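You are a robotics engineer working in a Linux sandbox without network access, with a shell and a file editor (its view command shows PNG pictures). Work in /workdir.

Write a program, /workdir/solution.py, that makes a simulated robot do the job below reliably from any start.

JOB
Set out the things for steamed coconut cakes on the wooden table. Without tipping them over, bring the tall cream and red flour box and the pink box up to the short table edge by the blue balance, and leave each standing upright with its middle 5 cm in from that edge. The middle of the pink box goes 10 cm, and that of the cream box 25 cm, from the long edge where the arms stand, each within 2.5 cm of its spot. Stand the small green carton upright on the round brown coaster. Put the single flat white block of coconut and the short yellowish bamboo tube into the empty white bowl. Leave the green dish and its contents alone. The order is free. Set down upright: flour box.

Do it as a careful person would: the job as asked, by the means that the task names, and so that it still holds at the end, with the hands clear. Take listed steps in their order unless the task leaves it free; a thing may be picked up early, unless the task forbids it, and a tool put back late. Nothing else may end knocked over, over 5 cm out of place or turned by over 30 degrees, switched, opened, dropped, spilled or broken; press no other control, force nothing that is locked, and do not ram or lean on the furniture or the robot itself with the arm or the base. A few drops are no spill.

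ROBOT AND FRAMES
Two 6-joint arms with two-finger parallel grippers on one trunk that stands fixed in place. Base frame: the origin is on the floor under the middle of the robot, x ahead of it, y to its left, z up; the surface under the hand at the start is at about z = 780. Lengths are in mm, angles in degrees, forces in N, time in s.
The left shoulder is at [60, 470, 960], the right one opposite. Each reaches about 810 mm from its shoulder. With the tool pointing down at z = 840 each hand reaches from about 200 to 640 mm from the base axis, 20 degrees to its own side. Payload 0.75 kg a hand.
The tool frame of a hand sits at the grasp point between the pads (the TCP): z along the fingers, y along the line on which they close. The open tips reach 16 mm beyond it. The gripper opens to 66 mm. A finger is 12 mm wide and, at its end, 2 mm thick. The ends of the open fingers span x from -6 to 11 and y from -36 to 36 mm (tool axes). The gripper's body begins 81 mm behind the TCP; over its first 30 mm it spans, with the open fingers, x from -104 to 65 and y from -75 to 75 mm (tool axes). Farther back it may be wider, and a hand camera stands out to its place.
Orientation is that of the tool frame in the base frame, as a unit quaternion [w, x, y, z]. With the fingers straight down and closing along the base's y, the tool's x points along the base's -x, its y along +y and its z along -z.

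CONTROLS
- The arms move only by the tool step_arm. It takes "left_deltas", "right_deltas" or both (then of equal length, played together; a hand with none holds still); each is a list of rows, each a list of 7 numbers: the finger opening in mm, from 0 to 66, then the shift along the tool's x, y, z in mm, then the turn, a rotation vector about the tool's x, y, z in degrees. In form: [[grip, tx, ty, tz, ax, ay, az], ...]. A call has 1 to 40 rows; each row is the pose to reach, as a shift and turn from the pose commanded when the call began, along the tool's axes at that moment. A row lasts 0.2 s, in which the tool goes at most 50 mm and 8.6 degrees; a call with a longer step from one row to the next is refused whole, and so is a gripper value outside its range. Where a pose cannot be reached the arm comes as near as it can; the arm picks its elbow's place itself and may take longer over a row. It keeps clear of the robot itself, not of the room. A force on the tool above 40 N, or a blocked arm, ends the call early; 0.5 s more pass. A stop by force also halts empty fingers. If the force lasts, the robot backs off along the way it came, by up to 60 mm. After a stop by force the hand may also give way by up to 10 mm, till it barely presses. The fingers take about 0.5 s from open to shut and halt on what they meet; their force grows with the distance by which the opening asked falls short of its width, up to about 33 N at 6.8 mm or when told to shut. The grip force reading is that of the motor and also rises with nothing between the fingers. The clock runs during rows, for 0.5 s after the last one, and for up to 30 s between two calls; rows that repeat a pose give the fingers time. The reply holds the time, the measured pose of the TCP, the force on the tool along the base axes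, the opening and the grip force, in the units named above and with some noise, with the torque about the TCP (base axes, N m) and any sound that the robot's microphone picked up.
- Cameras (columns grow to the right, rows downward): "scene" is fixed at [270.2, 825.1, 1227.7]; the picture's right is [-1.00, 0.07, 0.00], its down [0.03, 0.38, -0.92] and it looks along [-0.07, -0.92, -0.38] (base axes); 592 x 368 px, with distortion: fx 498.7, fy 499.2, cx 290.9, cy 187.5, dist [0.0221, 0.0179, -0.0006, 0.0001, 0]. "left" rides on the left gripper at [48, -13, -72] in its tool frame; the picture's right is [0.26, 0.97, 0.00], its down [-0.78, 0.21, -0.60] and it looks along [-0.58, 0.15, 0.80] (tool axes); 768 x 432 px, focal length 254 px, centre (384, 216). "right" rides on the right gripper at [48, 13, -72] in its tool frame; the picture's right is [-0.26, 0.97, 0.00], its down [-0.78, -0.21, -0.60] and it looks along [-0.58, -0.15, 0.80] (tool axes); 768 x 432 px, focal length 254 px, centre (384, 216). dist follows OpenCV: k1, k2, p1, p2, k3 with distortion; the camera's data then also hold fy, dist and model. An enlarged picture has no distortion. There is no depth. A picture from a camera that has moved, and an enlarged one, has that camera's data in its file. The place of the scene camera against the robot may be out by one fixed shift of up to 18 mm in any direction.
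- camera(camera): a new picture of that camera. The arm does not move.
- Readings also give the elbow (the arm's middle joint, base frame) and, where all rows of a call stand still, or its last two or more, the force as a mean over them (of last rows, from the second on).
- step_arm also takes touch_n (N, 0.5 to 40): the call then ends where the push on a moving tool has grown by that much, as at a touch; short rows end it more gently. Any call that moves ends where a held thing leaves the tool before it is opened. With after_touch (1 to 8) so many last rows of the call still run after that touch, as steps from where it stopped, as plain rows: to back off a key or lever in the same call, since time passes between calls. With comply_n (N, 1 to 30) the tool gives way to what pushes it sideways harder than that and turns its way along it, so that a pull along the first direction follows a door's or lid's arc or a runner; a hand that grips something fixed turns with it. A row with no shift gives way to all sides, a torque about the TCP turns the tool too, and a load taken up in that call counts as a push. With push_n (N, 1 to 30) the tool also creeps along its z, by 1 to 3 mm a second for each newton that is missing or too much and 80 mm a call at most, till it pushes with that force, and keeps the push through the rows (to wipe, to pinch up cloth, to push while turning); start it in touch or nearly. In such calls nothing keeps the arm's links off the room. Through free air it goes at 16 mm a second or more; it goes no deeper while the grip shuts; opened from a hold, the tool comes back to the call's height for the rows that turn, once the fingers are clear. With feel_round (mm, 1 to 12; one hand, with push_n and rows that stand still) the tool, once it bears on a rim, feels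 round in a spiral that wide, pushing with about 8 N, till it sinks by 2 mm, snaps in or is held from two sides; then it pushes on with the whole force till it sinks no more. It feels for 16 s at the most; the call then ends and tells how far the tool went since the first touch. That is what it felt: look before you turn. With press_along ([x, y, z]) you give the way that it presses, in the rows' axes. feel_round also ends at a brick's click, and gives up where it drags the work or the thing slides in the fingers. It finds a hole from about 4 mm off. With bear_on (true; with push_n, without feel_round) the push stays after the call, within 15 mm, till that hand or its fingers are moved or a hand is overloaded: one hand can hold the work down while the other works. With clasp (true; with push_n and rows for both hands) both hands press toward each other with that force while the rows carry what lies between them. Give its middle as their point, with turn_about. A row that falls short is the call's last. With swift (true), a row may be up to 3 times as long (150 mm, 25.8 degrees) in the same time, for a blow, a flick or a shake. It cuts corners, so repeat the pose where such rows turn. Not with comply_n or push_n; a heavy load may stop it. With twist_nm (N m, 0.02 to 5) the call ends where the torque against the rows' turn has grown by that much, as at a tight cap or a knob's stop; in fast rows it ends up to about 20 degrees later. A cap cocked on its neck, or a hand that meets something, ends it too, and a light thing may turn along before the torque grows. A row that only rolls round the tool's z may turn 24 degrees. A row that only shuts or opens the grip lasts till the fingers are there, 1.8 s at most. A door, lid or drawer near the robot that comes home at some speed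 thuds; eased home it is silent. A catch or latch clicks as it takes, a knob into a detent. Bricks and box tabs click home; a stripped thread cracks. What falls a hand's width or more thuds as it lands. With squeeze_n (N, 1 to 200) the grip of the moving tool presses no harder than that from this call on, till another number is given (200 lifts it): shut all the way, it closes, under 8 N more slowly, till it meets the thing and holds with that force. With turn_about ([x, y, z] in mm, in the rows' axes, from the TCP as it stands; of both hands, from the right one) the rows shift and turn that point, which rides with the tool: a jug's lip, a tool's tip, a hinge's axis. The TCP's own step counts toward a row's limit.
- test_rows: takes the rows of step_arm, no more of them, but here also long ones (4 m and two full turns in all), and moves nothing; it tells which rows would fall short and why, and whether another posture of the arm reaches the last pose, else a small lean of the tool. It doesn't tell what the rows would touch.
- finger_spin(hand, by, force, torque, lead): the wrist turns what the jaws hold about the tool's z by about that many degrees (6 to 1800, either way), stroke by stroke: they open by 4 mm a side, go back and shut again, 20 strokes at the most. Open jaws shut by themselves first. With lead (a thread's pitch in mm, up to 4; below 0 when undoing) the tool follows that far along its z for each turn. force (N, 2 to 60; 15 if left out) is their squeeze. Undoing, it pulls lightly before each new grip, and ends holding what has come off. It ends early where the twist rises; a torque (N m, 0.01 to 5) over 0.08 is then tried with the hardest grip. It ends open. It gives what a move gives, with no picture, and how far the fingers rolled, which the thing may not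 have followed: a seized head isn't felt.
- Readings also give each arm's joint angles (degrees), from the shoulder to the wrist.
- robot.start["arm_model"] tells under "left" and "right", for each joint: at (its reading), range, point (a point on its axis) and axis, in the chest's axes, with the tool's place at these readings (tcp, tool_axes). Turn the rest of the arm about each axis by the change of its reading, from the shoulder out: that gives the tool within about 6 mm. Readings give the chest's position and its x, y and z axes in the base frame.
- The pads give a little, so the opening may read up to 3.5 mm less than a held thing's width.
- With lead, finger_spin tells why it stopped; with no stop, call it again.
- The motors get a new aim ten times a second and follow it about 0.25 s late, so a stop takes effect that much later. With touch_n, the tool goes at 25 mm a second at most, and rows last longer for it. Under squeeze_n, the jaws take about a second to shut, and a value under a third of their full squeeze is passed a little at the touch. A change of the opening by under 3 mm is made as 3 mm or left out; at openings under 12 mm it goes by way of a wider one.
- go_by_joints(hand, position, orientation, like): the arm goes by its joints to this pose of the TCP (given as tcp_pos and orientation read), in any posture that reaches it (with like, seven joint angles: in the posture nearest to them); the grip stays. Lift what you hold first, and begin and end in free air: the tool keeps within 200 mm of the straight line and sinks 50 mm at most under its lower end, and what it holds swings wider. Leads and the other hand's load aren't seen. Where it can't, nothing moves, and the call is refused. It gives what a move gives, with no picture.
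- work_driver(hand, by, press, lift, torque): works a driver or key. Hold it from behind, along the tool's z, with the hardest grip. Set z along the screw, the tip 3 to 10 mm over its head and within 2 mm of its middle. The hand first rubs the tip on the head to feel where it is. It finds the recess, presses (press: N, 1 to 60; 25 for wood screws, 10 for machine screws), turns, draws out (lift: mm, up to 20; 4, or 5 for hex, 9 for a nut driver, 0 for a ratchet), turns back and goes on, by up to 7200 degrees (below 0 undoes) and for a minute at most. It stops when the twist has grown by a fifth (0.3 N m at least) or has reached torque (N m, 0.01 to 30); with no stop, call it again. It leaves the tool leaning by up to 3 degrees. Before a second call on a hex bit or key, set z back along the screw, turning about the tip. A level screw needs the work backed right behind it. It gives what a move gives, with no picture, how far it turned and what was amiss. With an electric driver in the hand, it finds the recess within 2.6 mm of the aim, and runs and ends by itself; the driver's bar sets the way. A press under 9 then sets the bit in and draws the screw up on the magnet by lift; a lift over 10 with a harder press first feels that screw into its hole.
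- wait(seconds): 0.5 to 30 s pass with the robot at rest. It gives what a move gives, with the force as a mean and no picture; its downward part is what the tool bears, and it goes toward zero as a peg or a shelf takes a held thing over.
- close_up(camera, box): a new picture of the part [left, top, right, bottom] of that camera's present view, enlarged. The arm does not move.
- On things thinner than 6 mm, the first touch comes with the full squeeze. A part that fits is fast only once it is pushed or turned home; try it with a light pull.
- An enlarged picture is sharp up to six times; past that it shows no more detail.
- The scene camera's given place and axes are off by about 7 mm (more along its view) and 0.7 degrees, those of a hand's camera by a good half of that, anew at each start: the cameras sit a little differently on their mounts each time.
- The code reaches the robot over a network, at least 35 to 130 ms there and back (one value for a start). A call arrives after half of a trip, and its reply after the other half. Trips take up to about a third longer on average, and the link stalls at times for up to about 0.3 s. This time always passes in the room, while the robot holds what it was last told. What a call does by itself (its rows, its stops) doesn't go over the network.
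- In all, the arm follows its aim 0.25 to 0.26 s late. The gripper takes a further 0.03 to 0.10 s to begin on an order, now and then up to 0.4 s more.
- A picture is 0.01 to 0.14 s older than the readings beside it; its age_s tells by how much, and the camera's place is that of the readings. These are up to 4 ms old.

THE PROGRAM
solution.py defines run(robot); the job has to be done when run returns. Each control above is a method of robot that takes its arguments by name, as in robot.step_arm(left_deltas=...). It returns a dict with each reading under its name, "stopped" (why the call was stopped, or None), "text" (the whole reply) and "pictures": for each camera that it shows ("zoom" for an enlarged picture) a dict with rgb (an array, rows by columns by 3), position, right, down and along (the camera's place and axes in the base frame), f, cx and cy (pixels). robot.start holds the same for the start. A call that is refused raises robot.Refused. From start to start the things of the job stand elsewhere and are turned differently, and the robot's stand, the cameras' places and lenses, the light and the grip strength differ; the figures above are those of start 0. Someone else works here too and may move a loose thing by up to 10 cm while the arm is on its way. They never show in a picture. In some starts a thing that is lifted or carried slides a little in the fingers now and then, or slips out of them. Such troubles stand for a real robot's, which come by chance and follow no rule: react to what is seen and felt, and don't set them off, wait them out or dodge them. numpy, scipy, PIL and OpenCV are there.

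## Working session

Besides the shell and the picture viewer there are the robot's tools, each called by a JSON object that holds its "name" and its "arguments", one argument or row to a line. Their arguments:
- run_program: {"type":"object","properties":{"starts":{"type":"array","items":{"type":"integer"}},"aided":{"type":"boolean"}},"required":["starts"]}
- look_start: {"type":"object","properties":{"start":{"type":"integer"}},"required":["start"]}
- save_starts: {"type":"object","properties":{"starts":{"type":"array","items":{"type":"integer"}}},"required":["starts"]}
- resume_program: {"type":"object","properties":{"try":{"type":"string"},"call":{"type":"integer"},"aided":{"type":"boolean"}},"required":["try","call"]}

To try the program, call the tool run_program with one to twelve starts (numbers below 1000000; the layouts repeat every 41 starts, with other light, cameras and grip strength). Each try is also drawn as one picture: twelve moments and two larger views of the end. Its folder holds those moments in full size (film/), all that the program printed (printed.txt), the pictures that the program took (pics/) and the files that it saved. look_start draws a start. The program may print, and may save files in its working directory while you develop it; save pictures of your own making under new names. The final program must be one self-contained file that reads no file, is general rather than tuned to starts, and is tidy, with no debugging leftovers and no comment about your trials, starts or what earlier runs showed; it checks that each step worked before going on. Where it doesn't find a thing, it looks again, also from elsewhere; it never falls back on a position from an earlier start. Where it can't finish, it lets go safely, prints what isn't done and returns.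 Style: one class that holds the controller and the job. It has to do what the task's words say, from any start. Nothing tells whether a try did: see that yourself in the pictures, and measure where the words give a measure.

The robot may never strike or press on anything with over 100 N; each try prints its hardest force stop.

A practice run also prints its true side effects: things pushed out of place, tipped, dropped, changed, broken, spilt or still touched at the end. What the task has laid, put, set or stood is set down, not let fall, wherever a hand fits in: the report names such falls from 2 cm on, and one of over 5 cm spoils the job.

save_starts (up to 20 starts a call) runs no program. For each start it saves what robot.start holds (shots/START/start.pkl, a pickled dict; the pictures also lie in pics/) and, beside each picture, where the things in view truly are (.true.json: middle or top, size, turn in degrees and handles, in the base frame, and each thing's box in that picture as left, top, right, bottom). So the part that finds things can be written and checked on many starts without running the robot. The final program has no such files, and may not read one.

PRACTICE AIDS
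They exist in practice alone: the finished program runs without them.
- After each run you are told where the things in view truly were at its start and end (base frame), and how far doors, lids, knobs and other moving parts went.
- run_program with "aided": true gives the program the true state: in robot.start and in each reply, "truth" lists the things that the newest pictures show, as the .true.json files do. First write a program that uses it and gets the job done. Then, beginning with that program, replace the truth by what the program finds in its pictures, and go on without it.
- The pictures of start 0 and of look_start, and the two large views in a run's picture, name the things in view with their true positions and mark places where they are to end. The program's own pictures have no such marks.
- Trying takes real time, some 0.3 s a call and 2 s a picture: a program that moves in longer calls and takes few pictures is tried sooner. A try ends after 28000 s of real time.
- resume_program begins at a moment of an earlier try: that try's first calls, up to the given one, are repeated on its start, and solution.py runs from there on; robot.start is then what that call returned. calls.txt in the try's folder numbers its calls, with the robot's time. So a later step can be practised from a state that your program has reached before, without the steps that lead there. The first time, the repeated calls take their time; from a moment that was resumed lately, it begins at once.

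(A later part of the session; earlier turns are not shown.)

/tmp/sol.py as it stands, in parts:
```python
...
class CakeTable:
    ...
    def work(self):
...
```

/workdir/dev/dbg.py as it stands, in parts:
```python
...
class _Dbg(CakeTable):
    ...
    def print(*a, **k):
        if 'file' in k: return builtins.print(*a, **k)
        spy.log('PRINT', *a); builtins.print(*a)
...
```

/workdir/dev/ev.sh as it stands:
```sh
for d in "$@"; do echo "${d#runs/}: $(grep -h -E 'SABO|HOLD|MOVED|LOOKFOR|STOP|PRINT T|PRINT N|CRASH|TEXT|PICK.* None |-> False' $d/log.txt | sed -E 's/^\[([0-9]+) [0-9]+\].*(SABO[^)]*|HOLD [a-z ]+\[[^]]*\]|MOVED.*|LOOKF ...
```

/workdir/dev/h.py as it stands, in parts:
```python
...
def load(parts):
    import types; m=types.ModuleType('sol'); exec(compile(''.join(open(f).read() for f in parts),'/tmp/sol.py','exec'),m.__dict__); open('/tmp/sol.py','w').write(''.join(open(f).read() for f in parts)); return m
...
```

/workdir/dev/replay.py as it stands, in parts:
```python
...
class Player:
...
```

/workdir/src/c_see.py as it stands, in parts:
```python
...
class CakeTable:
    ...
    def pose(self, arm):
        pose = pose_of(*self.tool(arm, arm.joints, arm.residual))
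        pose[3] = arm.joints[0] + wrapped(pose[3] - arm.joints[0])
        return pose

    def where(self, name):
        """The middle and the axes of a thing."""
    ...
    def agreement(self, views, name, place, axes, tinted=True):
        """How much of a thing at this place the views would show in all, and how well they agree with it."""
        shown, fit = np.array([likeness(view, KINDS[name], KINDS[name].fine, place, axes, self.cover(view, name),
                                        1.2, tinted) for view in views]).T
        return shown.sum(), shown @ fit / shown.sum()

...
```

View /workdir/view/a.png

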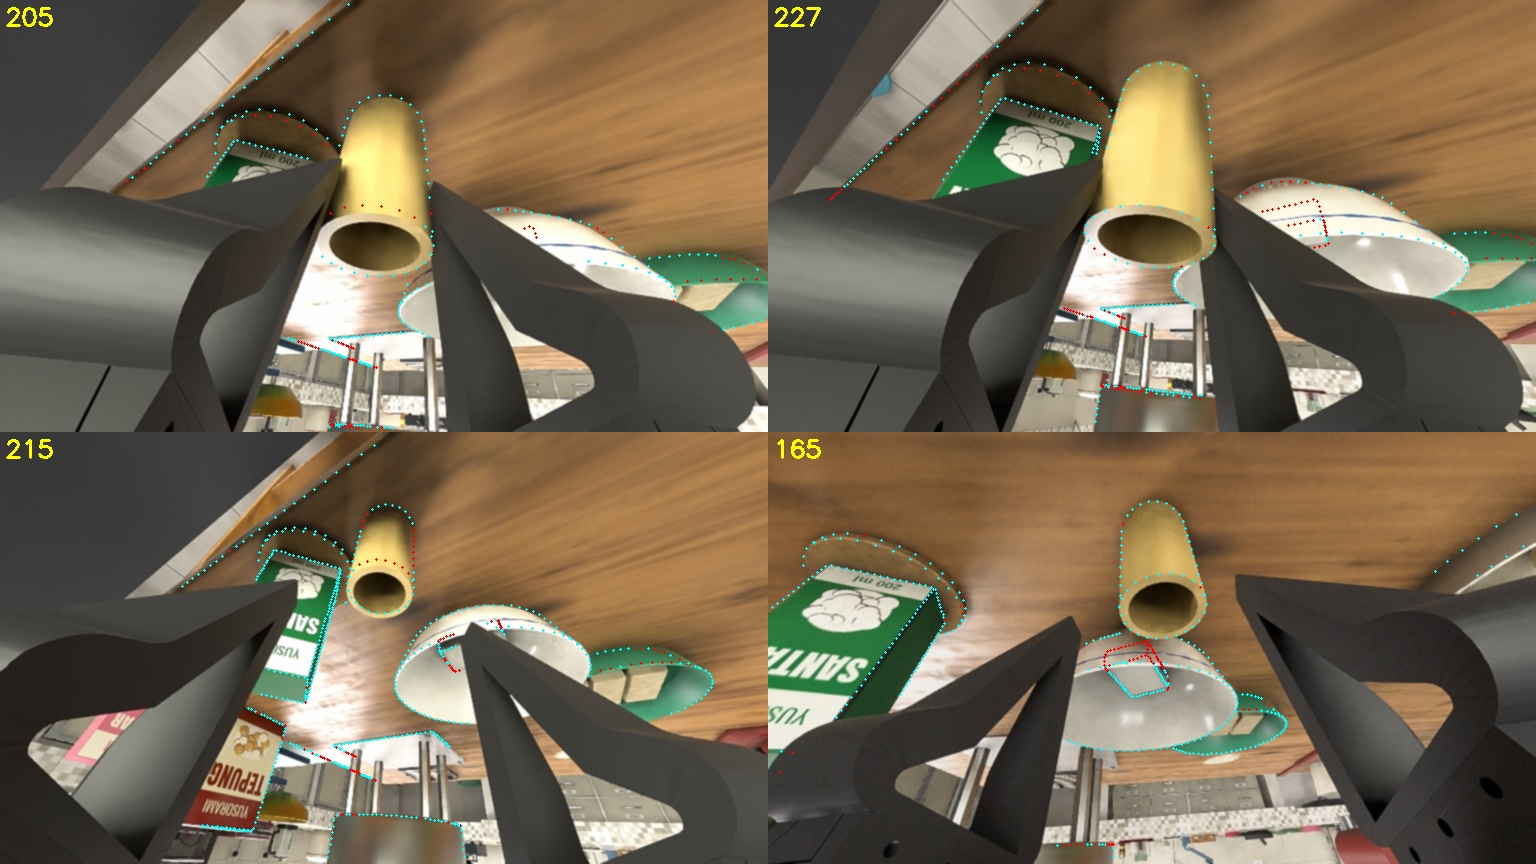

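{"name": "run_program", "arguments": {
  "starts": [212,217,218,219,220,221,222,223,224,225,226,227]
}}

```text
start 212: the program ran to its end; ended at 266 s after 214 calls; force stops 0; side effects: none; picture: runs/020_start212/film.png
truly, at the start (base frame, mm): jelly powder box middle [317.0, -278.0, 845.0], turned 0.0 degrees; wooden table top [625.0, 400.0, 780.0], turned 0.0 degrees; rice flour box middle [499.0, -197.0, 870.0], turned 0.0 degrees; coconut milk carton middle [536.0, -46.0, 835.0], turned 173.0 degrees; coaster middle [339.0, -118.0, 783.0], turned 30.0 degrees; coconut piece middle [292.0, 262.0, 788.0], turned 104.0 degrees; egg bowl middle [440.0, 107.0, 816.0], turned 0.0 degrees; bamboo tube middle [307.0, 136.0, 815.0], turned -93.0 degrees; tempeh slice middle [610.0, 191.0, 791.0], turned 0.0 degrees; tempeh slice middle [610.0, 227.0, 791.0], turned 0.0 degrees; tempeh dish middle [610.0, 227.0, 795.0], turned 0.0 degrees; dumpling middle [390.0, 377.0, 799.0], turned 0.0 degrees; tempeh slice middle [610.0, 263.0, 791.0], turned 0.0 degrees; dumpling middle [323.0, 403.0, 801.0], turned -13.0 degrees; balance weight plate middle [510.0, -500.0, 861.0], turned to 0.0 degrees (shut 0.0, open 12.0)
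truly, at the end (base frame, mm): jelly powder box middle [300.0, -298.0, 845.0], turned 0.0 degrees; wooden table top [625.0, 400.0, 780.0], turned 0.0 degrees; rice flour box middle [450.0, -296.0, 870.0], turned 0.0 degrees; coconut milk carton middle [338.0, -118.0, 841.0], turned -158.0 degrees; coaster middle [339.0, -118.0, 783.0], turned 30.0 degrees; coconut piece middle [440.0, 107.0, 803.0], turned 104.0 degrees; egg bowl middle [440.0, 107.0, 816.0], turned 0.0 degrees; bamboo tube middle [440.0, 105.0, 846.0], turned -91.0 degrees; dumpling middle [323.0, 403.0, 801.0], turned -13.0 degrees; dumpling middle [390.0, 377.0, 799.0], turned 0.0 degrees; dumpling middle [324.0, 471.0, 801.0], turned 85.0 degrees; dumpling tray middle [370.0, 437.0, 796.0], turned 0.0 degrees; dumpling middle [387.0, 487.0, 799.0], turned -28.0 degrees; dumpling middle [428.0, 437.0, 801.0], turned -22.0 degrees; balance weight plate middle [510.0, -500.0, 861.0], turned to 0.0 degrees (shut 0.0, open 12.0)
truly, parts that move: balance weight plate turns from 0 (shut) to 12 (open) degrees: 0 at the start, 0 to 0 on the way, 0 at the end; balance beam turns from 0 (shut) to 7 (open) degrees: -0 at the start, -0 to -0 on the way, -0 at the end; balance goods pan turns from 0 (shut) to 12 (open) degrees: 0 at the start, 0 to 0 on the way, 0 at the end
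All is set out.

start 217: the program ran to its end; ended at 272 s after 232 calls; force stops 0; side effects: none; picture: runs/020_start217/film.png
truly, at the start (base frame, mm): jelly powder box middle [408.0, -273.0, 845.0], turned 0.0 degrees; rice flour box middle [538.0, -366.0, 870.0], turned 0.0 degrees; coconut milk carton middle [565.0, -228.0, 835.0], turned 38.0 degrees; coaster middle [236.0, -231.0, 783.0], turned -97.0 degrees; coconut piece middle [331.0, 169.0, 788.0], turned 32.0 degrees; egg bowl middle [440.0, -10.0, 816.0], turned 0.0 degrees; bamboo tube middle [245.0, 89.0, 815.0], turned 33.0 degrees; dumpling middle [390.0, 260.0, 799.0], turned 0.0 degrees; dumpling middle [323.0, 286.0, 801.0], turned -13.0 degrees; balance weight plate middle [510.0, -550.0, 861.0], turned to 0.0 degrees (shut 0.0, open 12.0); tempeh slice middle [610.0, 74.0, 791.0], turned 0.0 degrees; tempeh slice middle [610.0, 110.0, 791.0], turned 0.0 degrees; tempeh dish middle [610.0, 110.0, 795.0], turned 0.0 degrees; dumpling tray middle [370.0, 320.0, 796.0], turned 0.0 degrees; dumpling middle [428.0, 320.0, 801.0], turned -22.0 degrees; tempeh slice middle [610.0, 146.0, 791.0], turned 0.0 degrees
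truly, at the end (base frame, mm): jelly powder box middle [298.0, -350.0, 845.0], turned 0.0 degrees; rice flour box middle [449.0, -350.0, 870.0], turned -1.0 degrees; coconut milk carton middle [236.0, -230.0, 841.0], turned 83.0 degrees; coaster middle [235.0, -231.0, 783.0], turned -97.0 degrees; coconut piece middle [442.0, -10.0, 803.0], turned -28.0 degrees; egg bowl middle [441.0, -9.0, 816.0], turned 0.0 degrees; bamboo tube middle [440.0, -9.0, 846.0], turned 31.0 degrees; dumpling middle [323.0, 286.0, 801.0], turned -13.0 degrees; dumpling tray middle [370.0, 320.0, 796.0], turned 0.0 degrees; dumpling middle [390.0, 260.0, 799.0], turned 0.0 degrees; balance weight plate middle [510.0, -550.0, 861.0], turned to 0.0 degrees (shut 0.0, open 12.0)
truly, parts that move: balance weight plate turns from 0 (shut) to 12 (open) degrees: 0 at the start, 0 to 0 on the way, 0 at the end; balance beam turns from 0 (shut) to 7 (open) degrees: -0 at the start, -0 to -0 on the way, -0 at the end; balance goods pan turns from 0 (shut) to 12 (open) degrees: 0 at the start, 0 to 0 on the way, 0 at the end
All is set out.

start 218: the program ran to its end; ended at 253 s after 215 calls; force stops 0; side effects: none; picture: runs/020_start218/film.png
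truly, at the start (base frame, mm): jelly powder box middle [379.0, -273.0, 845.0], turned 0.0 degrees; wooden table top [625.0, 300.0, 780.0], turned 0.0 degrees; rice flour box middle [524.0, -391.0, 870.0], turned 0.0 degrees; coconut milk carton middle [549.0, -115.0, 835.0], turned 106.0 degrees; coaster middle [362.0, -158.0, 783.0], turned 17.0 degrees; coconut piece middle [481.0, 218.0, 788.0], turned 126.0 degrees; egg bowl middle [473.0, 45.0, 816.0], turned -173.0 degrees; bamboo tube middle [308.0, 110.0, 815.0], turned 157.0 degrees; dumpling middle [372.0, 346.0, 801.0], turned -13.0 degrees; dumpling middle [439.0, 320.0, 799.0], turned 0.0 degrees; balance weight plate middle [510.0, -600.0, 861.0], turned to 0.0 degrees (shut 0.0, open 12.0)
truly, at the end (base frame, mm): jelly powder box middle [301.0, -399.0, 845.0], turned 0.0 degrees; wooden table top [625.0, 300.0, 780.0], turned 0.0 degrees; rice flour box middle [448.0, -398.0, 870.0], turned 0.0 degrees; coconut milk carton middle [362.0, -158.0, 841.0], turned 106.0 degrees; coaster middle [362.0, -158.0, 783.0], turned 17.0 degrees; coconut piece middle [474.0, 41.0, 803.0], turned 125.0 degrees; egg bowl middle [473.0, 45.0, 816.0], turned -173.0 degrees; bamboo tube middle [475.0, 41.0, 846.0], turned 156.0 degrees; dumpling middle [372.0, 346.0, 801.0], turned -13.0 degrees; dumpling middle [373.0, 414.0, 801.0], turned 85.0 degrees; dumpling middle [439.0, 320.0, 799.0], turned 0.0 degrees; dumpling tray middle [419.0, 380.0, 796.0], turned 0.0 degrees; dumpling middle [436.0, 430.0, 799.0], turned -28.0 degrees; dumpling middle [477.0, 380.0, 801.0], turned -22.0 degrees
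truly, parts that move: balance weight plate turns from 0 (shut) to 12 (open) degrees: 0 at the start, 0 to 0 on the way, 0 at the end; balance beam turns from 0 (shut) to 7 (open) degrees: -0 at the start, -0 to -0 on the way, -0 at the end; balance goods pan turns from 0 (shut) to 12 (open) degrees: 0 at the start, 0 to 0 on the way, 0 at the end
All is set out.

start 219: the program ran to its end; ended at 282 s after 221 calls; force stops 0; side effects: none; picture: runs/020_start219/film.png
truly, at the start (base frame, mm): jelly powder box middle [376.0, -349.0, 845.0], turned 0.0 degrees; wooden table top [675.0, 300.0, 780.0], turned 0.0 degrees; rice flour box middle [524.0, -291.0, 870.0], turned 0.0 degrees; coconut milk carton middle [570.0, -135.0, 835.0], turned -45.0 degrees; coaster middle [433.0, -143.0, 783.0], turned 156.0 degrees; coconut piece middle [480.0, 140.0, 788.0], turned -79.0 degrees; egg bowl middle [490.0, 14.0, 816.0], turned 0.0 degrees; bamboo tube middle [317.0, 124.0, 815.0], turned 107.0 degrees; balance weight plate middle [560.0, -600.0, 861.0], turned to 0.0 degrees (shut 0.0, open 12.0); dumpling middle [373.0, 310.0, 801.0], turned -13.0 degrees; dumpling middle [440.0, 284.0, 799.0], turned 0.0 degrees; dumpling tray middle [420.0, 344.0, 796.0], turned 0.0 degrees; balance beam middle [670.0, -600.0, 832.0], turned to -0.0 degrees (shut 0.0, open 7.0); dumpling middle [374.0, 378.0, 801.0], turned 85.0 degrees; dumpling middle [478.0, 344.0, 801.0], turned -22.0 degrees; tempeh slice middle [660.0, 98.0, 791.0], turned 0.0 degrees
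truly, at the end (base frame, mm): jelly powder box middle [350.0, -400.0, 845.0], turned 0.0 degrees; wooden table top [675.0, 300.0, 780.0], turned 0.0 degrees; rice flour box middle [500.0, -400.0, 870.0], turned 0.0 degrees; coconut milk carton middle [434.0, -143.0, 841.0], turned -44.0 degrees; coaster middle [433.0, -143.0, 783.0], turned 156.0 degrees; coconut piece middle [492.0, 10.0, 803.0], turned -64.0 degrees; egg bowl middle [490.0, 14.0, 816.0], turned 0.0 degrees; bamboo tube middle [490.0, 14.0, 846.0], turned 107.0 degrees; dumpling tray middle [420.0, 344.0, 796.0], turned 0.0 degrees
truly, parts that move: balance weight plate turns from 0 (shut) to 12 (open) degrees: 0 at the start, 0 to 0 on the way, 0 at the end; balance beam turns from 0 (shut) to 7 (open) degrees: -0 at the start, -0 to -0 on the way, -0 at the end; balance goods pan turns from 0 (shut) to 12 (open) degrees: 0 at the start, 0 to 0 on the way, 0 at the end
All is set out.

start 220: the program ran to its end; ended at 264 s after 228 calls; force stops 0; side effects: none; picture: runs/020_start220/film.png
truly, at the start (base frame, mm): jelly powder box middle [329.0, -375.0, 845.0], turned 0.0 degrees; wooden table top [625.0, 300.0, 780.0], turned 0.0 degrees; rice flour box middle [562.0, -361.0, 870.0], turned 0.0 degrees; coconut milk carton middle [578.0, -199.0, 835.0], turned 115.0 degrees; coaster middle [441.0, -168.0, 783.0], turned -44.0 degrees; coconut piece middle [315.0, 179.0, 788.0], turned -87.0 degrees; egg bowl middle [506.0, 50.0, 816.0], turned 0.0 degrees; bamboo tube middle [220.0, 19.0, 815.0], turned -66.0 degrees; balance weight plate middle [510.0, -600.0, 861.0], turned to 0.0 degrees (shut 0.0, open 12.0); dumpling middle [456.0, 320.0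, 799.0], turned 0.0 degrees; dumpling middle [389.0, 346.0, 801.0], turned -13.0 degrees
truly, at the end (base frame, mm): jelly powder box middle [301.0, -399.0, 845.0], turned 0.0 degrees; wooden table top [625.0, 300.0, 780.0], turned 0.0 degrees; rice flour box middle [449.0, -400.0, 870.0], turned 0.0 degrees; coconut milk carton middle [437.0, -168.0, 841.0], turned 101.0 degrees; coaster middle [442.0, -168.0, 783.0], turned -44.0 degrees; coconut piece middle [503.0, 49.0, 803.0], turned -57.0 degrees; egg bowl middle [502.0, 48.0, 816.0], turned 0.0 degrees; bamboo tube middle [504.0, 47.0, 846.0], turned -105.0 degrees; dumpling middle [389.0, 346.0, 801.0], turned -13.0 degrees; dumpling middle [390.0, 414.0, 801.0], turned 85.0 degrees; dumpling middle [456.0, 320.0, 799.0], turned 0.0 degrees; dumpling tray middle [436.0, 380.0, 796.0], turned 0.0 degrees; dumpling middle [453.0, 430.0, 799.0], turned -28.0 degrees; dumpling middle [494.0, 380.0, 801.0], turned -22.0 degrees
truly, parts that move: balance weight plate turns from 0 (shut) to 12 (open) degrees: 0 at the start, 0 to 0 on the way, 0 at the end; balance beam turns from 0 (shut) to 7 (open) degrees: -0 at the start, -0 to -0 on the way, -0 at the end; balance goods pan turns from 0 (shut) to 12 (open) degrees: 0 at the start, 0 to 0 on the way, 0 at the end; tea urn tap turns from 0 (shut) to 55 (open) degrees: -0 at the start, -0 to -0 on the way, -0 at the end
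All is set out.

start 221: the program ran to its end; ended at 275 s after 223 calls; force stops 0; side effects: none; picture: runs/020_start221/film.png
truly, at the start (base frame, mm): jelly powder box middle [265.0, -182.0, 845.0], turned 0.0 degrees; wooden table top [625.0, 350.0, 780.0], turned 0.0 degrees; rice flour box middle [502.0, -189.0, 870.0], turned 0.0 degrees; coconut milk carton middle [545.0, -98.0, 835.0], turned 69.0 degrees; coaster middle [394.0, -98.0, 783.0], turned 174.0 degrees; coconut piece middle [418.0, 233.0, 788.0], turned 180.0 degrees; egg bowl middle [378.0, 73.0, 816.0], turned -93.0 degrees; bamboo tube middle [248.0, 4.0, 815.0], turned -40.0 degrees; tempeh slice middle [557.0, 184.0, 791.0], turned 0.0 degrees; tempeh slice middle [557.0, 220.0, 791.0], turned 0.0 degrees; tempeh dish middle [557.0, 220.0, 795.0], turned 0.0 degrees; tempeh slice middle [557.0, 256.0, 791.0], turned 0.0 degrees; dumpling middle [337.0, 370.0, 799.0], turned 0.0 degrees; dumpling middle [270.0, 396.0, 801.0], turned -13.0 degrees; dumpling middle [375.0, 430.0, 801.0], turned -22.0 degrees
truly, at the end (base frame, mm): jelly powder box middle [302.0, -348.0, 845.0], turned 0.0 degrees; wooden table top [625.0, 350.0, 780.0], turned 0.0 degrees; rice flour box middle [450.0, -346.0, 870.0], turned 0.0 degrees; coconut milk carton middle [392.0, -97.0, 841.0], turned 99.0 degrees; coaster middle [394.0, -98.0, 783.0], turned 174.0 degrees; coconut piece middle [378.0, 73.0, 803.0], turned 164.0 degrees; egg bowl middle [378.0, 73.0, 816.0], turned -93.0 degrees; bamboo tube middle [378.0, 72.0, 846.0], turned -27.0 degrees; dumpling middle [270.0, 396.0, 801.0], turned -13.0 degrees; dumpling middle [337.0, 370.0, 799.0], turned 0.0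 degrees; dumpling middle [271.0, 464.0, 801.0], turned 85.0 degrees; dumpling tray middle [317.0, 430.0, 796.0], turned 0.0 degrees; dumpling middle [334.0, 480.0, 799.0], turned -28.0 degrees; dumpling middle [375.0, 430.0, 801.0], turned -22.0 degrees; balance weight plate middle [510.0, -550.0, 861.0], turned to 0.0 degrees (shut 0.0, open 12.0)
truly, parts that move: balance weight plate turns from 0 (shut) to 12 (open) degrees: 0 at the start, 0 to 0 on the way, 0 at the end; balance beam turns from 0 (shut) to 7 (open) degrees: -0 at the start, -0 to -0 on the way, -0 at the end; balance goods pan turns from 0 (shut) to 12 (open) degrees: 0 at the start, 0 to 0 on the way, 0 at the end
All is set out.

start 222: the program ran to its end; ended at 269 s after 226 calls; force stops 0; side effects: none; picture: runs/020_start222/film.png
truly, at the start (base frame, mm): jelly powder box middle [298.0, -283.0, 845.0], turned 0.0 degrees; wooden table top [625.0, 350.0, 780.0], turned 0.0 degrees; rice flour box middle [547.0, -324.0, 870.0], turned 0.0 degrees; coconut milk carton middle [534.0, -231.0, 835.0], turned -16.0 degrees; coaster middle [336.0, -142.0, 783.0], turned 99.0 degrees; coconut piece middle [241.0, 122.0, 788.0], turned -130.0 degrees; egg bowl middle [422.0, 2.0, 816.0], turned -4.0 degrees; bamboo tube middle [265.0, 13.0, 815.0], turned 55.0 degrees; dumpling middle [390.0, 266.0, 799.0], turned 0.0 degrees; dumpling middle [323.0, 292.0, 801.0], turned -13.0 degrees; tempeh slice middle [610.0, 80.0, 791.0], turned 0.0 degrees; dumpling tray middle [370.0, 326.0, 796.0], turned 0.0 degrees; tempeh slice middle [610.0, 116.0, 791.0], turned 0.0 degrees; tempeh dish middle [610.0, 116.0, 795.0], turned 0.0 degrees; dumpling middle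 [428.0, 326.0, 801.0], turned -22.0 degrees; dumpling middle [324.0, 360.0, 801.0], turned 85.0 degrees
truly, at the end (base frame, mm): jelly powder box middle [301.0, -347.0, 845.0], turned 0.0 degrees; wooden table top [625.0, 350.0, 780.0], turned 0.0 degrees; rice flour box middle [449.0, -350.0, 870.0], turned -1.0 degrees; coconut milk carton middle [336.0, -142.0, 841.0], turned 14.0 degrees; coaster middle [336.0, -142.0, 783.0], turned 99.0 degrees; coconut piece middle [422.0, 4.0, 803.0], turned -84.0 degrees; egg bowl middle [422.0, 2.0, 816.0], turned -3.0 degrees; bamboo tube middle [424.0, 2.0, 846.0], turned 59.0 degrees; dumpling middle [324.0, 360.0, 801.0], turned 85.0 degrees; dumpling middle [323.0, 292.0, 801.0], turned -13.0 degrees; dumpling middle [387.0, 376.0, 799.0], turned -28.0 degrees; dumpling tray middle [370.0, 326.0, 796.0], turned 0.0 degrees; dumpling middle [390.0, 266.0, 799.0], turned 0.0 degrees; dumpling middle [428.0, 326.0, 801.0], turned -22.0 degrees; balance weight plate middle [510.0, -550.0, 861.0], turned to 0.0 degrees (shut 0.0, open 12.0)
truly, parts that move: balance weight plate turns from 0 (shut) to 12 (open) degrees: 0 at the start, 0 to 0 on the way, 0 at the end; balance beam turns from 0 (shut) to 7 (open) degrees: -0 at the start, -0 to -0 on the way, -0 at the end; balance goods pan turns from 0 (shut) to 12 (open) degrees: 0 at the start, 0 to 0 on the way, 0 at the end
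All is set out.

start 223: the program ran to its end; ended at 297 s after 249 calls; force stops 0; side effects: none; picture: runs/020_start223/film.png
truly, at the start (base frame, mm): jelly powder box middle [389.0, -276.0, 845.0], turned 0.0 degrees; wooden table top [625.0, 400.0, 780.0], turned 0.0 degrees; rice flour box middle [489.0, -115.0, 870.0], turned 0.0 degrees; coconut milk carton middle [603.0, 66.0, 835.0], turned -69.0 degrees; coaster middle [276.0, -57.0, 783.0], turned 81.0 degrees; coconut piece middle [272.0, 248.0, 788.0], turned -60.0 degrees; egg bowl middle [427.0, 200.0, 816.0], turned -166.0 degrees; bamboo tube middle [239.0, 159.0, 815.0], turned 32.0 degrees; tempeh slice middle [645.0, 234.0, 791.0], turned 0.0 degrees; dumpling middle [425.0, 420.0, 799.0], turned 0.0 degrees; dumpling middle [358.0, 446.0, 801.0], turned -13.0 degrees; tempeh slice middle [645.0, 270.0, 791.0], turned 0.0 degrees; tempeh dish middle [645.0, 270.0, 795.0], turned 0.0 degrees; balance weight plate middle [510.0, -500.0, 861.0], turned to 0.0 degrees (shut 0.0, open 12.0); tempeh slice middle [645.0, 306.0, 791.0], turned 0.0 degrees
truly, at the end (base frame, mm): jelly powder box middle [301.0, -299.0, 845.0], turned 0.0 degrees; wooden table top [625.0, 400.0, 780.0], turned 0.0 degrees; rice flour box middle [450.0, -300.0, 870.0], turned -1.0 degrees; coconut milk carton middle [275.0, -57.0, 841.0], turned -64.0 degrees; coaster middle [276.0, -57.0, 783.0], turned 80.0 degrees; coconut piece middle [427.0, 201.0, 803.0], turned -60.0 degrees; egg bowl middle [427.0, 200.0, 816.0], turned -166.0 degrees; bamboo tube middle [428.0, 199.0, 846.0], turned 16.0 degrees; dumpling tray middle [405.0, 480.0, 796.0], turned 0.0 degrees; balance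 weight plate middle [510.0, -500.0, 861.0], turned to 0.0 degrees (shut 0.0, open 12.0)
truly, parts that move: balance weight plate turns from 0 (shut) to 12 (open) degrees: 0 at the start, 0 to 0 on the way, 0 at the end; balance beam turns from 0 (shut) to 7 (open) degrees: -0 at the start, -0 to -0 on the way, -0 at the end; balance goods pan turns from 0 (shut) to 12 (open) degrees: 0 at the start, 0 to 0 on the way, 0 at the end; tea urn tap turns from 0 (shut) to 55 (open) degrees: -0 at the start, -0 to -0 on the way, -0 at the end
Trouble: the carton has slid in the fingers.
All is set out.

start 224: the program ran to its end; ended at 276 s after 219 calls; force stops 0; side effects: none; picture: runs/020_start224/film.png
truly, at the start (base frame, mm): jelly powder box middle [340.0, -280.0, 845.0], turned 0.0 degrees; rice flour box middle [415.0, -206.0, 870.0], turned 0.0 degrees; coconut milk carton middle [476.0, -25.0, 835.0], turned -40.0 degrees; coaster middle [244.0, -80.0, 783.0], turned -110.0 degrees; coconut piece middle [293.0, 269.0, 788.0], turned 147.0 degrees; egg bowl middle [388.0, 100.0, 816.0], turned 0.0 degrees; bamboo tube middle [260.0, 52.0, 815.0], turned 89.0 degrees; balance weight plate middle [510.0, -550.0, 861.0], turned to 0.0 degrees (shut 0.0, open 12.0); tempeh slice middle [558.0, 184.0, 791.0], turned 0.0 degrees; tempeh slice middle [558.0, 220.0, 791.0], turned 0.0 degrees; tempeh dish middle [558.0, 220.0, 795.0], turned 0.0 degrees; dumpling middle [338.0, 370.0, 799.0], turned 0.0 degrees; tempeh slice middle [558.0, 256.0, 791.0], turned 0.0 degrees
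truly, at the end (base frame, mm): jelly powder box middle [301.0, -346.0, 845.0], turned 0.0 degrees; wooden table top [625.0, 350.0, 780.0], turned 0.0 degrees; rice flour box middle [448.0, -346.0, 870.0], turned 0.0 degrees; coconut milk carton middle [244.0, -82.0, 841.0], turned -40.0 degrees; coaster middle [244.0, -80.0, 783.0], turned -110.0 degrees; coconut piece middle [386.0, 96.0, 803.0], turned 148.0 degrees; egg bowl middle [386.0, 97.0, 816.0], turned 0.0 degrees; bamboo tube middle [385.0, 94.0, 846.0], turned 97.0 degrees; dumpling middle [271.0, 396.0, 801.0], turned -13.0 degrees; dumpling middle [338.0, 370.0, 799.0], turned 0.0 degrees; dumpling middle [272.0, 464.0, 801.0], turned 85.0 degrees; dumpling tray middle [318.0, 430.0, 796.0], turned 0.0 degrees; dumpling middle [376.0, 430.0, 801.0], turned -22.0 degrees; dumpling middle [335.0, 480.0, 799.0], turned -28.0 degrees; balance weight plate middle [510.0, -550.0, 861.0], turned to 0.0 degrees (shut 0.0, open 12.0)
truly, parts that move: balance weight plate turns from 0 (shut) to 12 (open) degrees: 0 at the start, 0 to 0 on the way, 0 at the end; balance beam turns from 0 (shut) to 7 (open) degrees: -0 at the start, -0 to -0 on the way, -0 at the end; balance goods pan turns from 0 (shut) to 12 (open) degrees: 0 at the start, 0 to 0 on the way, 0 at the end
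All is set out.

start 225: the program ran to its end; ended at 282 s after 242 calls; force stops 0; side effects: none; picture: runs/020_start225/film.png
truly, at the start (base frame, mm): jelly powder box middle [417.0, -413.0, 845.0], turned 0.0 degrees; rice flour box middle [548.0, -420.0, 870.0], turned 0.0 degrees; coconut milk carton middle [602.0, -326.0, 835.0], turned -16.0 degrees; coaster middle [423.0, -254.0, 783.0], turned 94.0 degrees; coconut piece middle [352.0, 58.0, 788.0], turned -29.0 degrees; egg bowl middle [446.0, -74.0, 816.0], turned -88.0 degrees; bamboo tube middle [331.0, -247.0, 815.0], turned 106.0 degrees; bread slice middle [420.0, 630.0, 787.0]; dumpling middle [437.0, 282.0, 799.0], turned -28.0 degrees; dumpling middle [374.0, 266.0, 801.0], turned 85.0 degrees; dumpling tray middle [420.0, 232.0, 796.0], turned 0.0 degrees; dumpling middle [478.0, 232.0, 801.0], turned -22.0 degrees; dumpling middle [373.0, 198.0, 801.0], turned -13.0 degrees; coffee bean bowl middle [680.0, 580.0, 811.0], turned 0.0 degrees; dumpling middle [440.0, 172.0, 799.0], turned 0.0 degrees; balance weight plate middle [560.0, -600.0, 861.0], turned to 0.0 degrees (shut 0.0, open 12.0)
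truly, at the end (base frame, mm): jelly powder box middle [348.0, -399.0, 845.0], turned 0.0 degrees; wooden table top [675.0, 300.0, 780.0], turned 0.0 degrees; rice flour box middle [496.0, -400.0, 870.0], turned 0.0 degrees; coconut milk carton middle [422.0, -253.0, 841.0], turned -121.0 degrees; coaster middle [423.0, -254.0, 783.0], turned 94.0 degrees; coconut piece middle [447.0, -71.0, 803.0], turned -29.0 degrees; egg bowl middle [446.0, -74.0, 816.0], turned -88.0 degrees; bamboo tube middle [446.0, -73.0, 846.0], turned 133.0 degrees; dumpling middle [374.0, 266.0, 801.0], turned 85.0 degrees; dumpling middle [373.0, 198.0, 801.0], turned -13.0 degrees; dumpling middle [437.0, 282.0, 799.0], turned -28.0 degrees; dumpling tray middle [420.0, 232.0, 796.0], turned 0.0 degrees; dumpling middle [440.0, 172.0, 799.0], turned 0.0 degrees; dumpling middle [478.0, 232.0, 801.0], turned -22.0 degrees
truly, parts that move: balance weight plate turns from 0 (shut) to 12 (open) degrees: 0 at the start, 0 to 0 on the way, 0 at the end; balance beam turns from 0 (shut) to 7 (open) degrees: -0 at the start, -0 to -0 on the way, -0 at the end; balance goods pan turns from 0 (shut) to 12 (open) degrees: 0 at the start, 0 to 0 on the way, 0 at the end
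Trouble: something has been moved.
All is set out.

start 226: the program ran to its end; ended at 256 s after 216 calls; force stops 0; side effects: none; picture: runs/020_start226/film.png
truly, at the start (base frame, mm): jelly powder box middle [307.0, -230.0, 845.0], turned 0.0 degrees; wooden table top [625.0, 400.0, 780.0], turned 0.0 degrees; rice flour box middle [567.0, -303.0, 870.0], turned 0.0 degrees; coconut milk carton middle [583.0, -86.0, 835.0], turned -159.0 degrees; coaster middle [362.0, -118.0, 783.0], turned 127.0 degrees; coconut piece middle [242.0, 277.0, 788.0], turned 22.0 degrees; egg bowl middle [370.0, 113.0, 816.0], turned 107.0 degrees; bamboo tube middle [221.0, 61.0, 815.0], turned -77.0 degrees; balance weight plate middle [510.0, -500.0, 861.0], turned to 0.0 degrees (shut 0.0, open 12.0); balance beam middle [620.0, -500.0, 832.0], turned to -0.0 degrees (shut 0.0, open 7.0); tempeh slice middle [610.0, 192.0, 791.0], turned 0.0 degrees; dumpling middle [390.0, 378.0, 799.0], turned 0.0 degrees; market balance middle [620.0, -500.0, 802.0], turned 0.0 degrees; dumpling middle [323.0, 404.0, 801.0], turned -13.0 degrees
truly, at the end (base frame, mm): jelly powder box middle [301.0, -299.0, 845.0], turned 0.0 degrees; wooden table top [625.0, 400.0, 780.0], turned 0.0 degrees; rice flour box middle [451.0, -300.0, 870.0], turned -1.0 degrees; coconut milk carton middle [361.0, -118.0, 841.0], turned -160.0 degrees; coaster middle [362.0, -118.0, 783.0], turned 128.0 degrees; coconut piece middle [371.0, 113.0, 803.0], turned -22.0 degrees; egg bowl middle [371.0, 115.0, 816.0], turned 107.0 degrees; bamboo tube middle [370.0, 115.0, 846.0], turned -75.0 degrees; dumpling middle [323.0, 404.0, 801.0], turned -13.0 degrees;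 dumpling middle [390.0, 378.0, 799.0], turned 0.0 degrees; dumpling middle [324.0, 472.0, 801.0], turned 85.0 degrees; dumpling tray middle [370.0, 438.0, 796.0], turned 0.0 degrees; dumpling middle [387.0, 488.0, 799.0], turned -28.0 degrees; dumpling middle [428.0, 438.0, 801.0], turned -22.0 degrees; balance weight plate middle [510.0, -500.0, 861.0], turned to 0.0 degrees (shut 0.0, open 12.0)
truly, parts that move: balance weight plate turns from 0 (shut) to 12 (open) degrees: 0 at the start, 0 to 0 on the way, 0 at the end; balance beam turns from 0 (shut) to 7 (open) degrees: -0 at the start, -0 to -0 on the way, -0 at the end; balance goods pan turns from 0 (shut) to 12 (open) degrees: 0 at the start, 0 to 0 on the way, 0 at the end; tea urn tap turns from 0 (shut) to 55 (open) degrees: -0 at the start, -0 to -0 on the way, -0 at the end
All is set out.

start 227: the program ran to its end; ended at 284 s after 235 calls; force stops 0; side effects: none; picture: runs/020_start227/film.png
truly, at the start (base frame, mm): jelly powder box middle [487.0, -181.0, 845.0], turned 0.0 degrees; wooden table top [675.0, 350.0, 780.0], turned 0.0 degrees; rice flour box middle [562.0, -100.0, 870.0], turned 0.0 degrees; coconut milk carton middle [545.0, -29.0, 835.0], turned -150.0 degrees; coaster middle [312.0, -73.0, 783.0], turned 178.0 degrees; coconut piece middle [332.0, 244.0, 788.0], turned 55.0 degrees; egg bowl middle [490.0, 132.0, 816.0], turned 0.0 degrees; bamboo tube middle [402.0, 4.0, 815.0], turned -24.0 degrees
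truly, at the end (base frame, mm): jelly powder box middle [350.0, -348.0, 845.0], turned 0.0 degrees; wooden table top [675.0, 350.0, 780.0], turned 0.0 degrees; rice flour box middle [501.0, -350.0, 870.0], turned -1.0 degrees; coconut milk carton middle [309.0, -73.0, 841.0], turned -150.0 degrees; coaster middle [312.0, -73.0, 783.0], turned 178.0 degrees; coconut piece middle [484.0, 132.0, 803.0], turned 101.0 degrees; egg bowl middle [484.0, 131.0, 816.0], turned 0.0 degrees; bamboo tube middle [484.0, 132.0, 846.0], turned -15.0 degrees; dumpling middle [373.0, 428.0, 801.0], turned -13.0 degrees; dumpling middle [374.0, 496.0, 801.0], turned 85.0 degrees; dumpling middle [440.0, 402.0, 799.0], turned 0.0 degrees; dumpling tray middle [420.0, 462.0, 796.0], turned 0.0 degrees; dumpling middle [478.0, 462.0, 801.0], turned -22.0 degrees
truly, parts that move: balance weight plate turns from 0 (shut) to 12 (open) degrees: 0 at the start, 0 to 0 on the way, 0 at the end; balance beam turns from 0 (shut) to 7 (open) degrees: -0 at the start, -0 to -0 on the way, -0 at the end; balance goods pan turns from 0 (shut) to 12 (open) degrees: 0 at the start, 0 to 0 on the way, 0 at the end
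All is set out.
```

```bash
cd /workdir && sh dev/ev.sh runs/020_*; cat > dev/t_track.py <<'E'
import sys; sys.path.insert(0,'dev')
from replay import *
def one(run):
    S=load(sorted(glob.glob('src/*.py'))); S.print=lambda *a:None; out=[run]; name=sys.argv[1]
    class C(S.CakeTable):
        last=None
        def look(self,arm,watch=None):
            r=super().look(arm,watch); p=self.where(name)[0]; s,f=self.agreement([arm.view],name,*self.where(name),tinted=False)
            if s>.15: out.append(f'  {self.robot.n} {arm.name[0]} {self.pose(arm)} {arm.held and arm.held.name} {name} {p} {s:.1f}:{f:.2f}')
            return r
        def pick(self,way): out.append(f'{self.robot.n} PICK {way.name} {way.arm.name} {way.grasp} {way.put}'); super().pick(way)
    p=Player(run)
    try: C(p).work()
    except AssertionError as e: print(run,'diverged',e)
    print('\n'.join(out),p.off,flush=True)
if __name__=='__main__':
    from multiprocessing import Pool
    Pool(2).map(one,sys.argv[2:],1)
E
python3 dev/t_track.py bowl runs/020_start227 runs/020_start220
```

```text
020_start212:  0.88 0.98 
020_start217: 44 HOLD pink box [-2. -0. 6.5];113 HOLD carton [-1. -0. -1.8]; 0.84 0.95 
020_start218: 76 HOLD flour box [-2.5 -0. -1. ];107 HOLD carton [-1.7 -0. -0.4];130 MOVED ['coconut']; 0.91 0.94 
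020_start219: 44 MOVED ['carton'];62 LOOKFOR carton; 0.89 0.91 
020_start220: 198 HOLD tube [10.2 0.2 23.2];198 MOVED ['tube']; 0.88 0.92 
020_start221:  0.9 0.95 
020_start222: 73 HOLD flour box [-1.1 0. -1. ]; 0.88 0.97 
020_start223: 75 HOLD flour box [1.2 0. 5.3];84 HOLD flour box [ 1.3 -0. 4.8];116 HOLD carton [-1.1 -0. -1.7];119 HOLD carton [18.7 1.2 16.9];119 MOVED ['carton'];119 PRINT Trouble: the carton has slid in the fingers.;139 HOLD carton [-1.2 -0. -1.6];221 HOLD tube [-5.8 1.5 0.5];224 HOLD tube [ 3.6 -1.5 -1.3];227 HOLD tube [-1.6 0. -0.2]; 0.89 0.97 
020_start224: 41 HOLD pink box [-1. -1.5 -0.7];72 HOLD flour box [-3.1 -1.5 -0.1];196 HOLD tube [-2. 0. 0.3]; 0.92 0.96 
020_start225: 121 HOLD carton [-0.8 -0. 7. ];133 HOLD carton [1.4 0. 5. ];191 MOVED ['tube'];191 PRINT Trouble: something has been moved.;218 HOLD tube [ 2.3 0. -0.6]; 0.87 0.93 
020_start226:  0.87 0.97 
020_start227:  0.85 0.94 
runs/020_start227
26 PICK pink box right [ 486.7 -182.8  881.     0.1   30. ] [ 348.2 -351.2  881.     0.    30. ]
  29 r [ 340.8 -263.6 1043.2    1.2   13.2] None bowl [493.6 131.4 815.2] 0.4:0.80
  32 r [ 433.7 -179.7  967.7    0.2   29.7] None bowl [493.6 131.4 815.2] 0.2:0.78
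64 PICK flour box right [ 561.8 -100.9  931.1    0.4   30. ] [ 498.1 -351.3  931.     0.    30. ]
105 PICK carton right [545.  -31.8 863.9  29.7  30. ] [310.4 -76.4 870.   29.7  30. ]
  108 r [ 481.1 -190.9  981.1   15.7   30.7] None bowl [493.4 131.5 815.2] 0.3:0.91
  111 r [501.4 -56.1 949.7  29.6  29.9] None bowl [493.4 131.5 815.3] 0.5:0.95
  114 r [518.3 -46.3 919.1  29.8  30.2] None bowl [493.4 131.5 815.3] 0.3:0.93
  121 r [550.3 -30.6 889.5  30.   30.5] carton bowl [493.4 131.5 815.3] 0.3:0.87
  124 r [492.3 -50.7 889.3  27.7  30.7] carton bowl [493.3 131.5 815.3] 0.4:0.80
  127 r [432.9 -67.3 889.4  25.1  30.1] carton bowl [493.3 131.5 815.3] 0.3:0.81
  130 r [372.9 -70.8 894.   25.7  30.7] carton bowl [493.3 131.5 815.3] 0.2:0.82
  147 r [267.3 -99.3 954.3  30.3  30. ] None bowl [493.3 131.5 815.4] 0.6:0.81
147 PICK coconut left [ 333.1  243.2  800.4 -124.2    0. ] [493.3 131.5 815.5 -79.2   0. ]
  151 l [ 255.5  307.7 1044.6  -35.7   -3.6] None bowl [493.3 131.5 815.4] 1.0:0.94
  154 l [282.5 286.5 984.  -65.4  -2.9] None bowl [493.3 131.5 815.5] 0.8:0.95
  157 l [307.5 266.1 924.  -94.8  -1.4] None bowl [493.3 131.5 815.5] 0.3:0.90
  160 l [ 332.8  243.2  859.8 -124.7    0.1] None bowl [493.3 131.5 815.5] 0.3:0.81
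  163 l [ 334.3  242.4  826.  -125.6   -0. ] None bowl [493.2 131.5 815.5] 0.2:0.90
  169 l [ 333.6  246.7  822.3 -124.5    0.1] coconut bowl [493.2 131.5 815.5] 0.2:0.86
  172 l [ 385.4  216.1  872.9 -114.9   -0.3] coconut bowl [494.3 130.1 815.5] 0.4:0.96
  175 l [ 425.5  191.4  892.7 -104.2    0.1] coconut bowl [492.9 131.2 815.5] 0.4:0.98
  178 l [460.5 165.8 895.7 -91.5   0.1] coconut bowl [492.4 131.1 815.6] 0.6:0.99
  181 l [492.6 132.  889.6 -79.3  -0.3] coconut bowl [492.8 130.9 815.6] 0.5:0.99
  196 l [493.1 133.6 906.9 -78.9  -0.4] None bowl [487.  129.9 815.1] 0.6:0.98
196 PICK tube left [404.7   4.3 837.1 -75.   10. ] [486.6 131.2 867.9 -75.   10. ]
  199 l [405.1  19.  918.7 -74.7  10.3] None bowl [487.  130.5 815.1] 0.4:0.97
  202 l [402.5  11.2 876.4 -75.    9.9] None bowl [487.  130.7 815.1] 0.3:0.89
  208 l [402.8   2.1 861.8 -75.3  10.6] tube bowl [487.1 130.8 815.1] 0.2:0.75
  211 l [422.7  28.7 935.6 -71.6  10.7] tube bowl [487.1 131.2 815.1] 0.5:0.99
  214 l [452.   76.9 946.8 -72.1  11. ] tube bowl [487.2 130.9 815.1] 0.5:0.99
  217 l [487.  130.6 943.  -75.   10.6] tube bowl [487.  130.9 815.2] 0.4:0.99
  230 l [482.8 153.4 981.2 -74.2  10.4] None bowl [486.8 130.9 815.3] 0.8:0.99
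  234 r [ 302.  -107.5 1135.    39.3   -0.3] None bowl [487.  131.  815.3] 0.9:0.93 0
runs/020_start220
26 PICK pink box right [ 331.3 -375.3  882.1   -0.5    0. ] [ 301.5 -399.1  882.2    0.     0. ]
57 PICK flour box right [ 563.7 -361.1  932.    -0.1   15. ] [ 449.5 -398.9  931.9    0.    15. ]
91 PICK carton right [ 568.5 -203.3  866.1   25.9   40. ] [ 430.5 -168.7  872.3   10.9   40. ]
  94 r [ 474.3 -296.4  983.8   12.1   29.7] None bowl [508.5  52.8 815.3] 0.3:0.84
  97 r [ 512.7 -232.6  943.1   26.3   39.8] None bowl [508.5  52.7 815.3] 0.4:0.81
  100 r [ 531.5 -218.7  917.    25.2   40.2] None bowl [508.5  52.7 815.3] 0.2:0.91
  116 r [ 431.8 -168.7  900.8   10.8   40.2] carton bowl [508.5  52.6 815.3] 0.2:0.77
  129 r [ 366.5 -180.2  957.6   11.    40.2] None bowl [508.6  52.7 815.4] 0.6:0.86
129 PICK coconut left [316.3 183.8 800.2 -87.4  15. ] [507.5  54.4 815.2 -57.4  15. ]
  133 l [ 261.5  295.  1030.1  -30.3    4. ] None bowl [508.6  52.6 815.4] 0.9:0.78
  136 l [289.  245.3 945.8 -59.    9.6] None bowl [508.6  52.7 815.4] 1.0:0.87
  139 l [316.2 196.3 858.6 -88.1  14.9] None bowl [508.7  52.7 815.4] 0.2:0.90
  142 l [315.4 187.2 824.7 -87.6  15.2] None bowl [508.6  52.7 815.4] 0.2:0.82
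  154 l [372.3 123.5 847.8 -86.3  15.1] coconut bowl [508.7  52.1 815.4] 0.3:0.86
  157 l [398.  105.1 898.5 -80.   15.4] coconut bowl [509.7  51.7 815.3] 0.4:0.92
  160 l [456.7  80.9 895.8 -68.4  14.8] coconut bowl [507.9  52.4 815.4] 0.6:0.93
  163 l [507.7  53.6 889.6 -56.9  15. ] coconut bowl [507.4  52.3 815.4] 0.3:1.00
  177 l [496.9  79.  909.  -57.   15.5] None bowl [506.1  52.1 815.4] 0.6:0.98
177 PICK tube left [219.8  21.3 836.9   0.   15. ] [504.6  53.6 867.7 -45.   15. ]
  180 l [333.9  47.1 914.9 -25.9  15.4] None bowl [505.9  52.  815.4] 0.7:0.88
  183 l [196.4  21.2 908.5   0.3  15.6] None bowl [505.8  51.7 815.4] 1.0:0.82
  186 l [206.8  20.5 878.    0.1  15.4] None bowl [505.8  51.4 815.4] 1.0:0.81
  192 l [218.5  23.1 862.9   0.3  15. ] tube bowl [505.7  51.3 815.3] 1.0:0.83
  195 l [290.3  24.4 861.7 -12.9  14.5] tube bowl [504.7  50.7 815.3] 0.5:0.85
  198 l [351.5  27.1 886.9 -27.9  15.3] tube bowl [505.3  48.6 815.3] 0.4:0.92
  200 l [351.8  27.5 887.6 -27.9  15.4] tube bowl [505.4  48.4 815.4] 0.4:0.88
  203 l [381.3  35.7 954.3 -28.   17. ] tube bowl [506.4  50.1 815.4] 0.5:0.91
  206 l [427.9  47.7 963.4 -39.7  18.1] tube bowl [503.6  50.5 815.4] 0.4:1.00
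  209 l [503.2  51.  965.1 -45.1  19.9] tube bowl [503.6  49.7 815.4] 0.4:0.99
  223 l [ 474.8   80.2 1003.3  -45.3   20.5] None bowl [503.6  49.8 815.4] 0.8:0.98
  227 r [ 277.1  -32.8 1090.8  -69.2   -7.1] None bowl [503.8  49.7 815.4] 0.5:0.80 0
```

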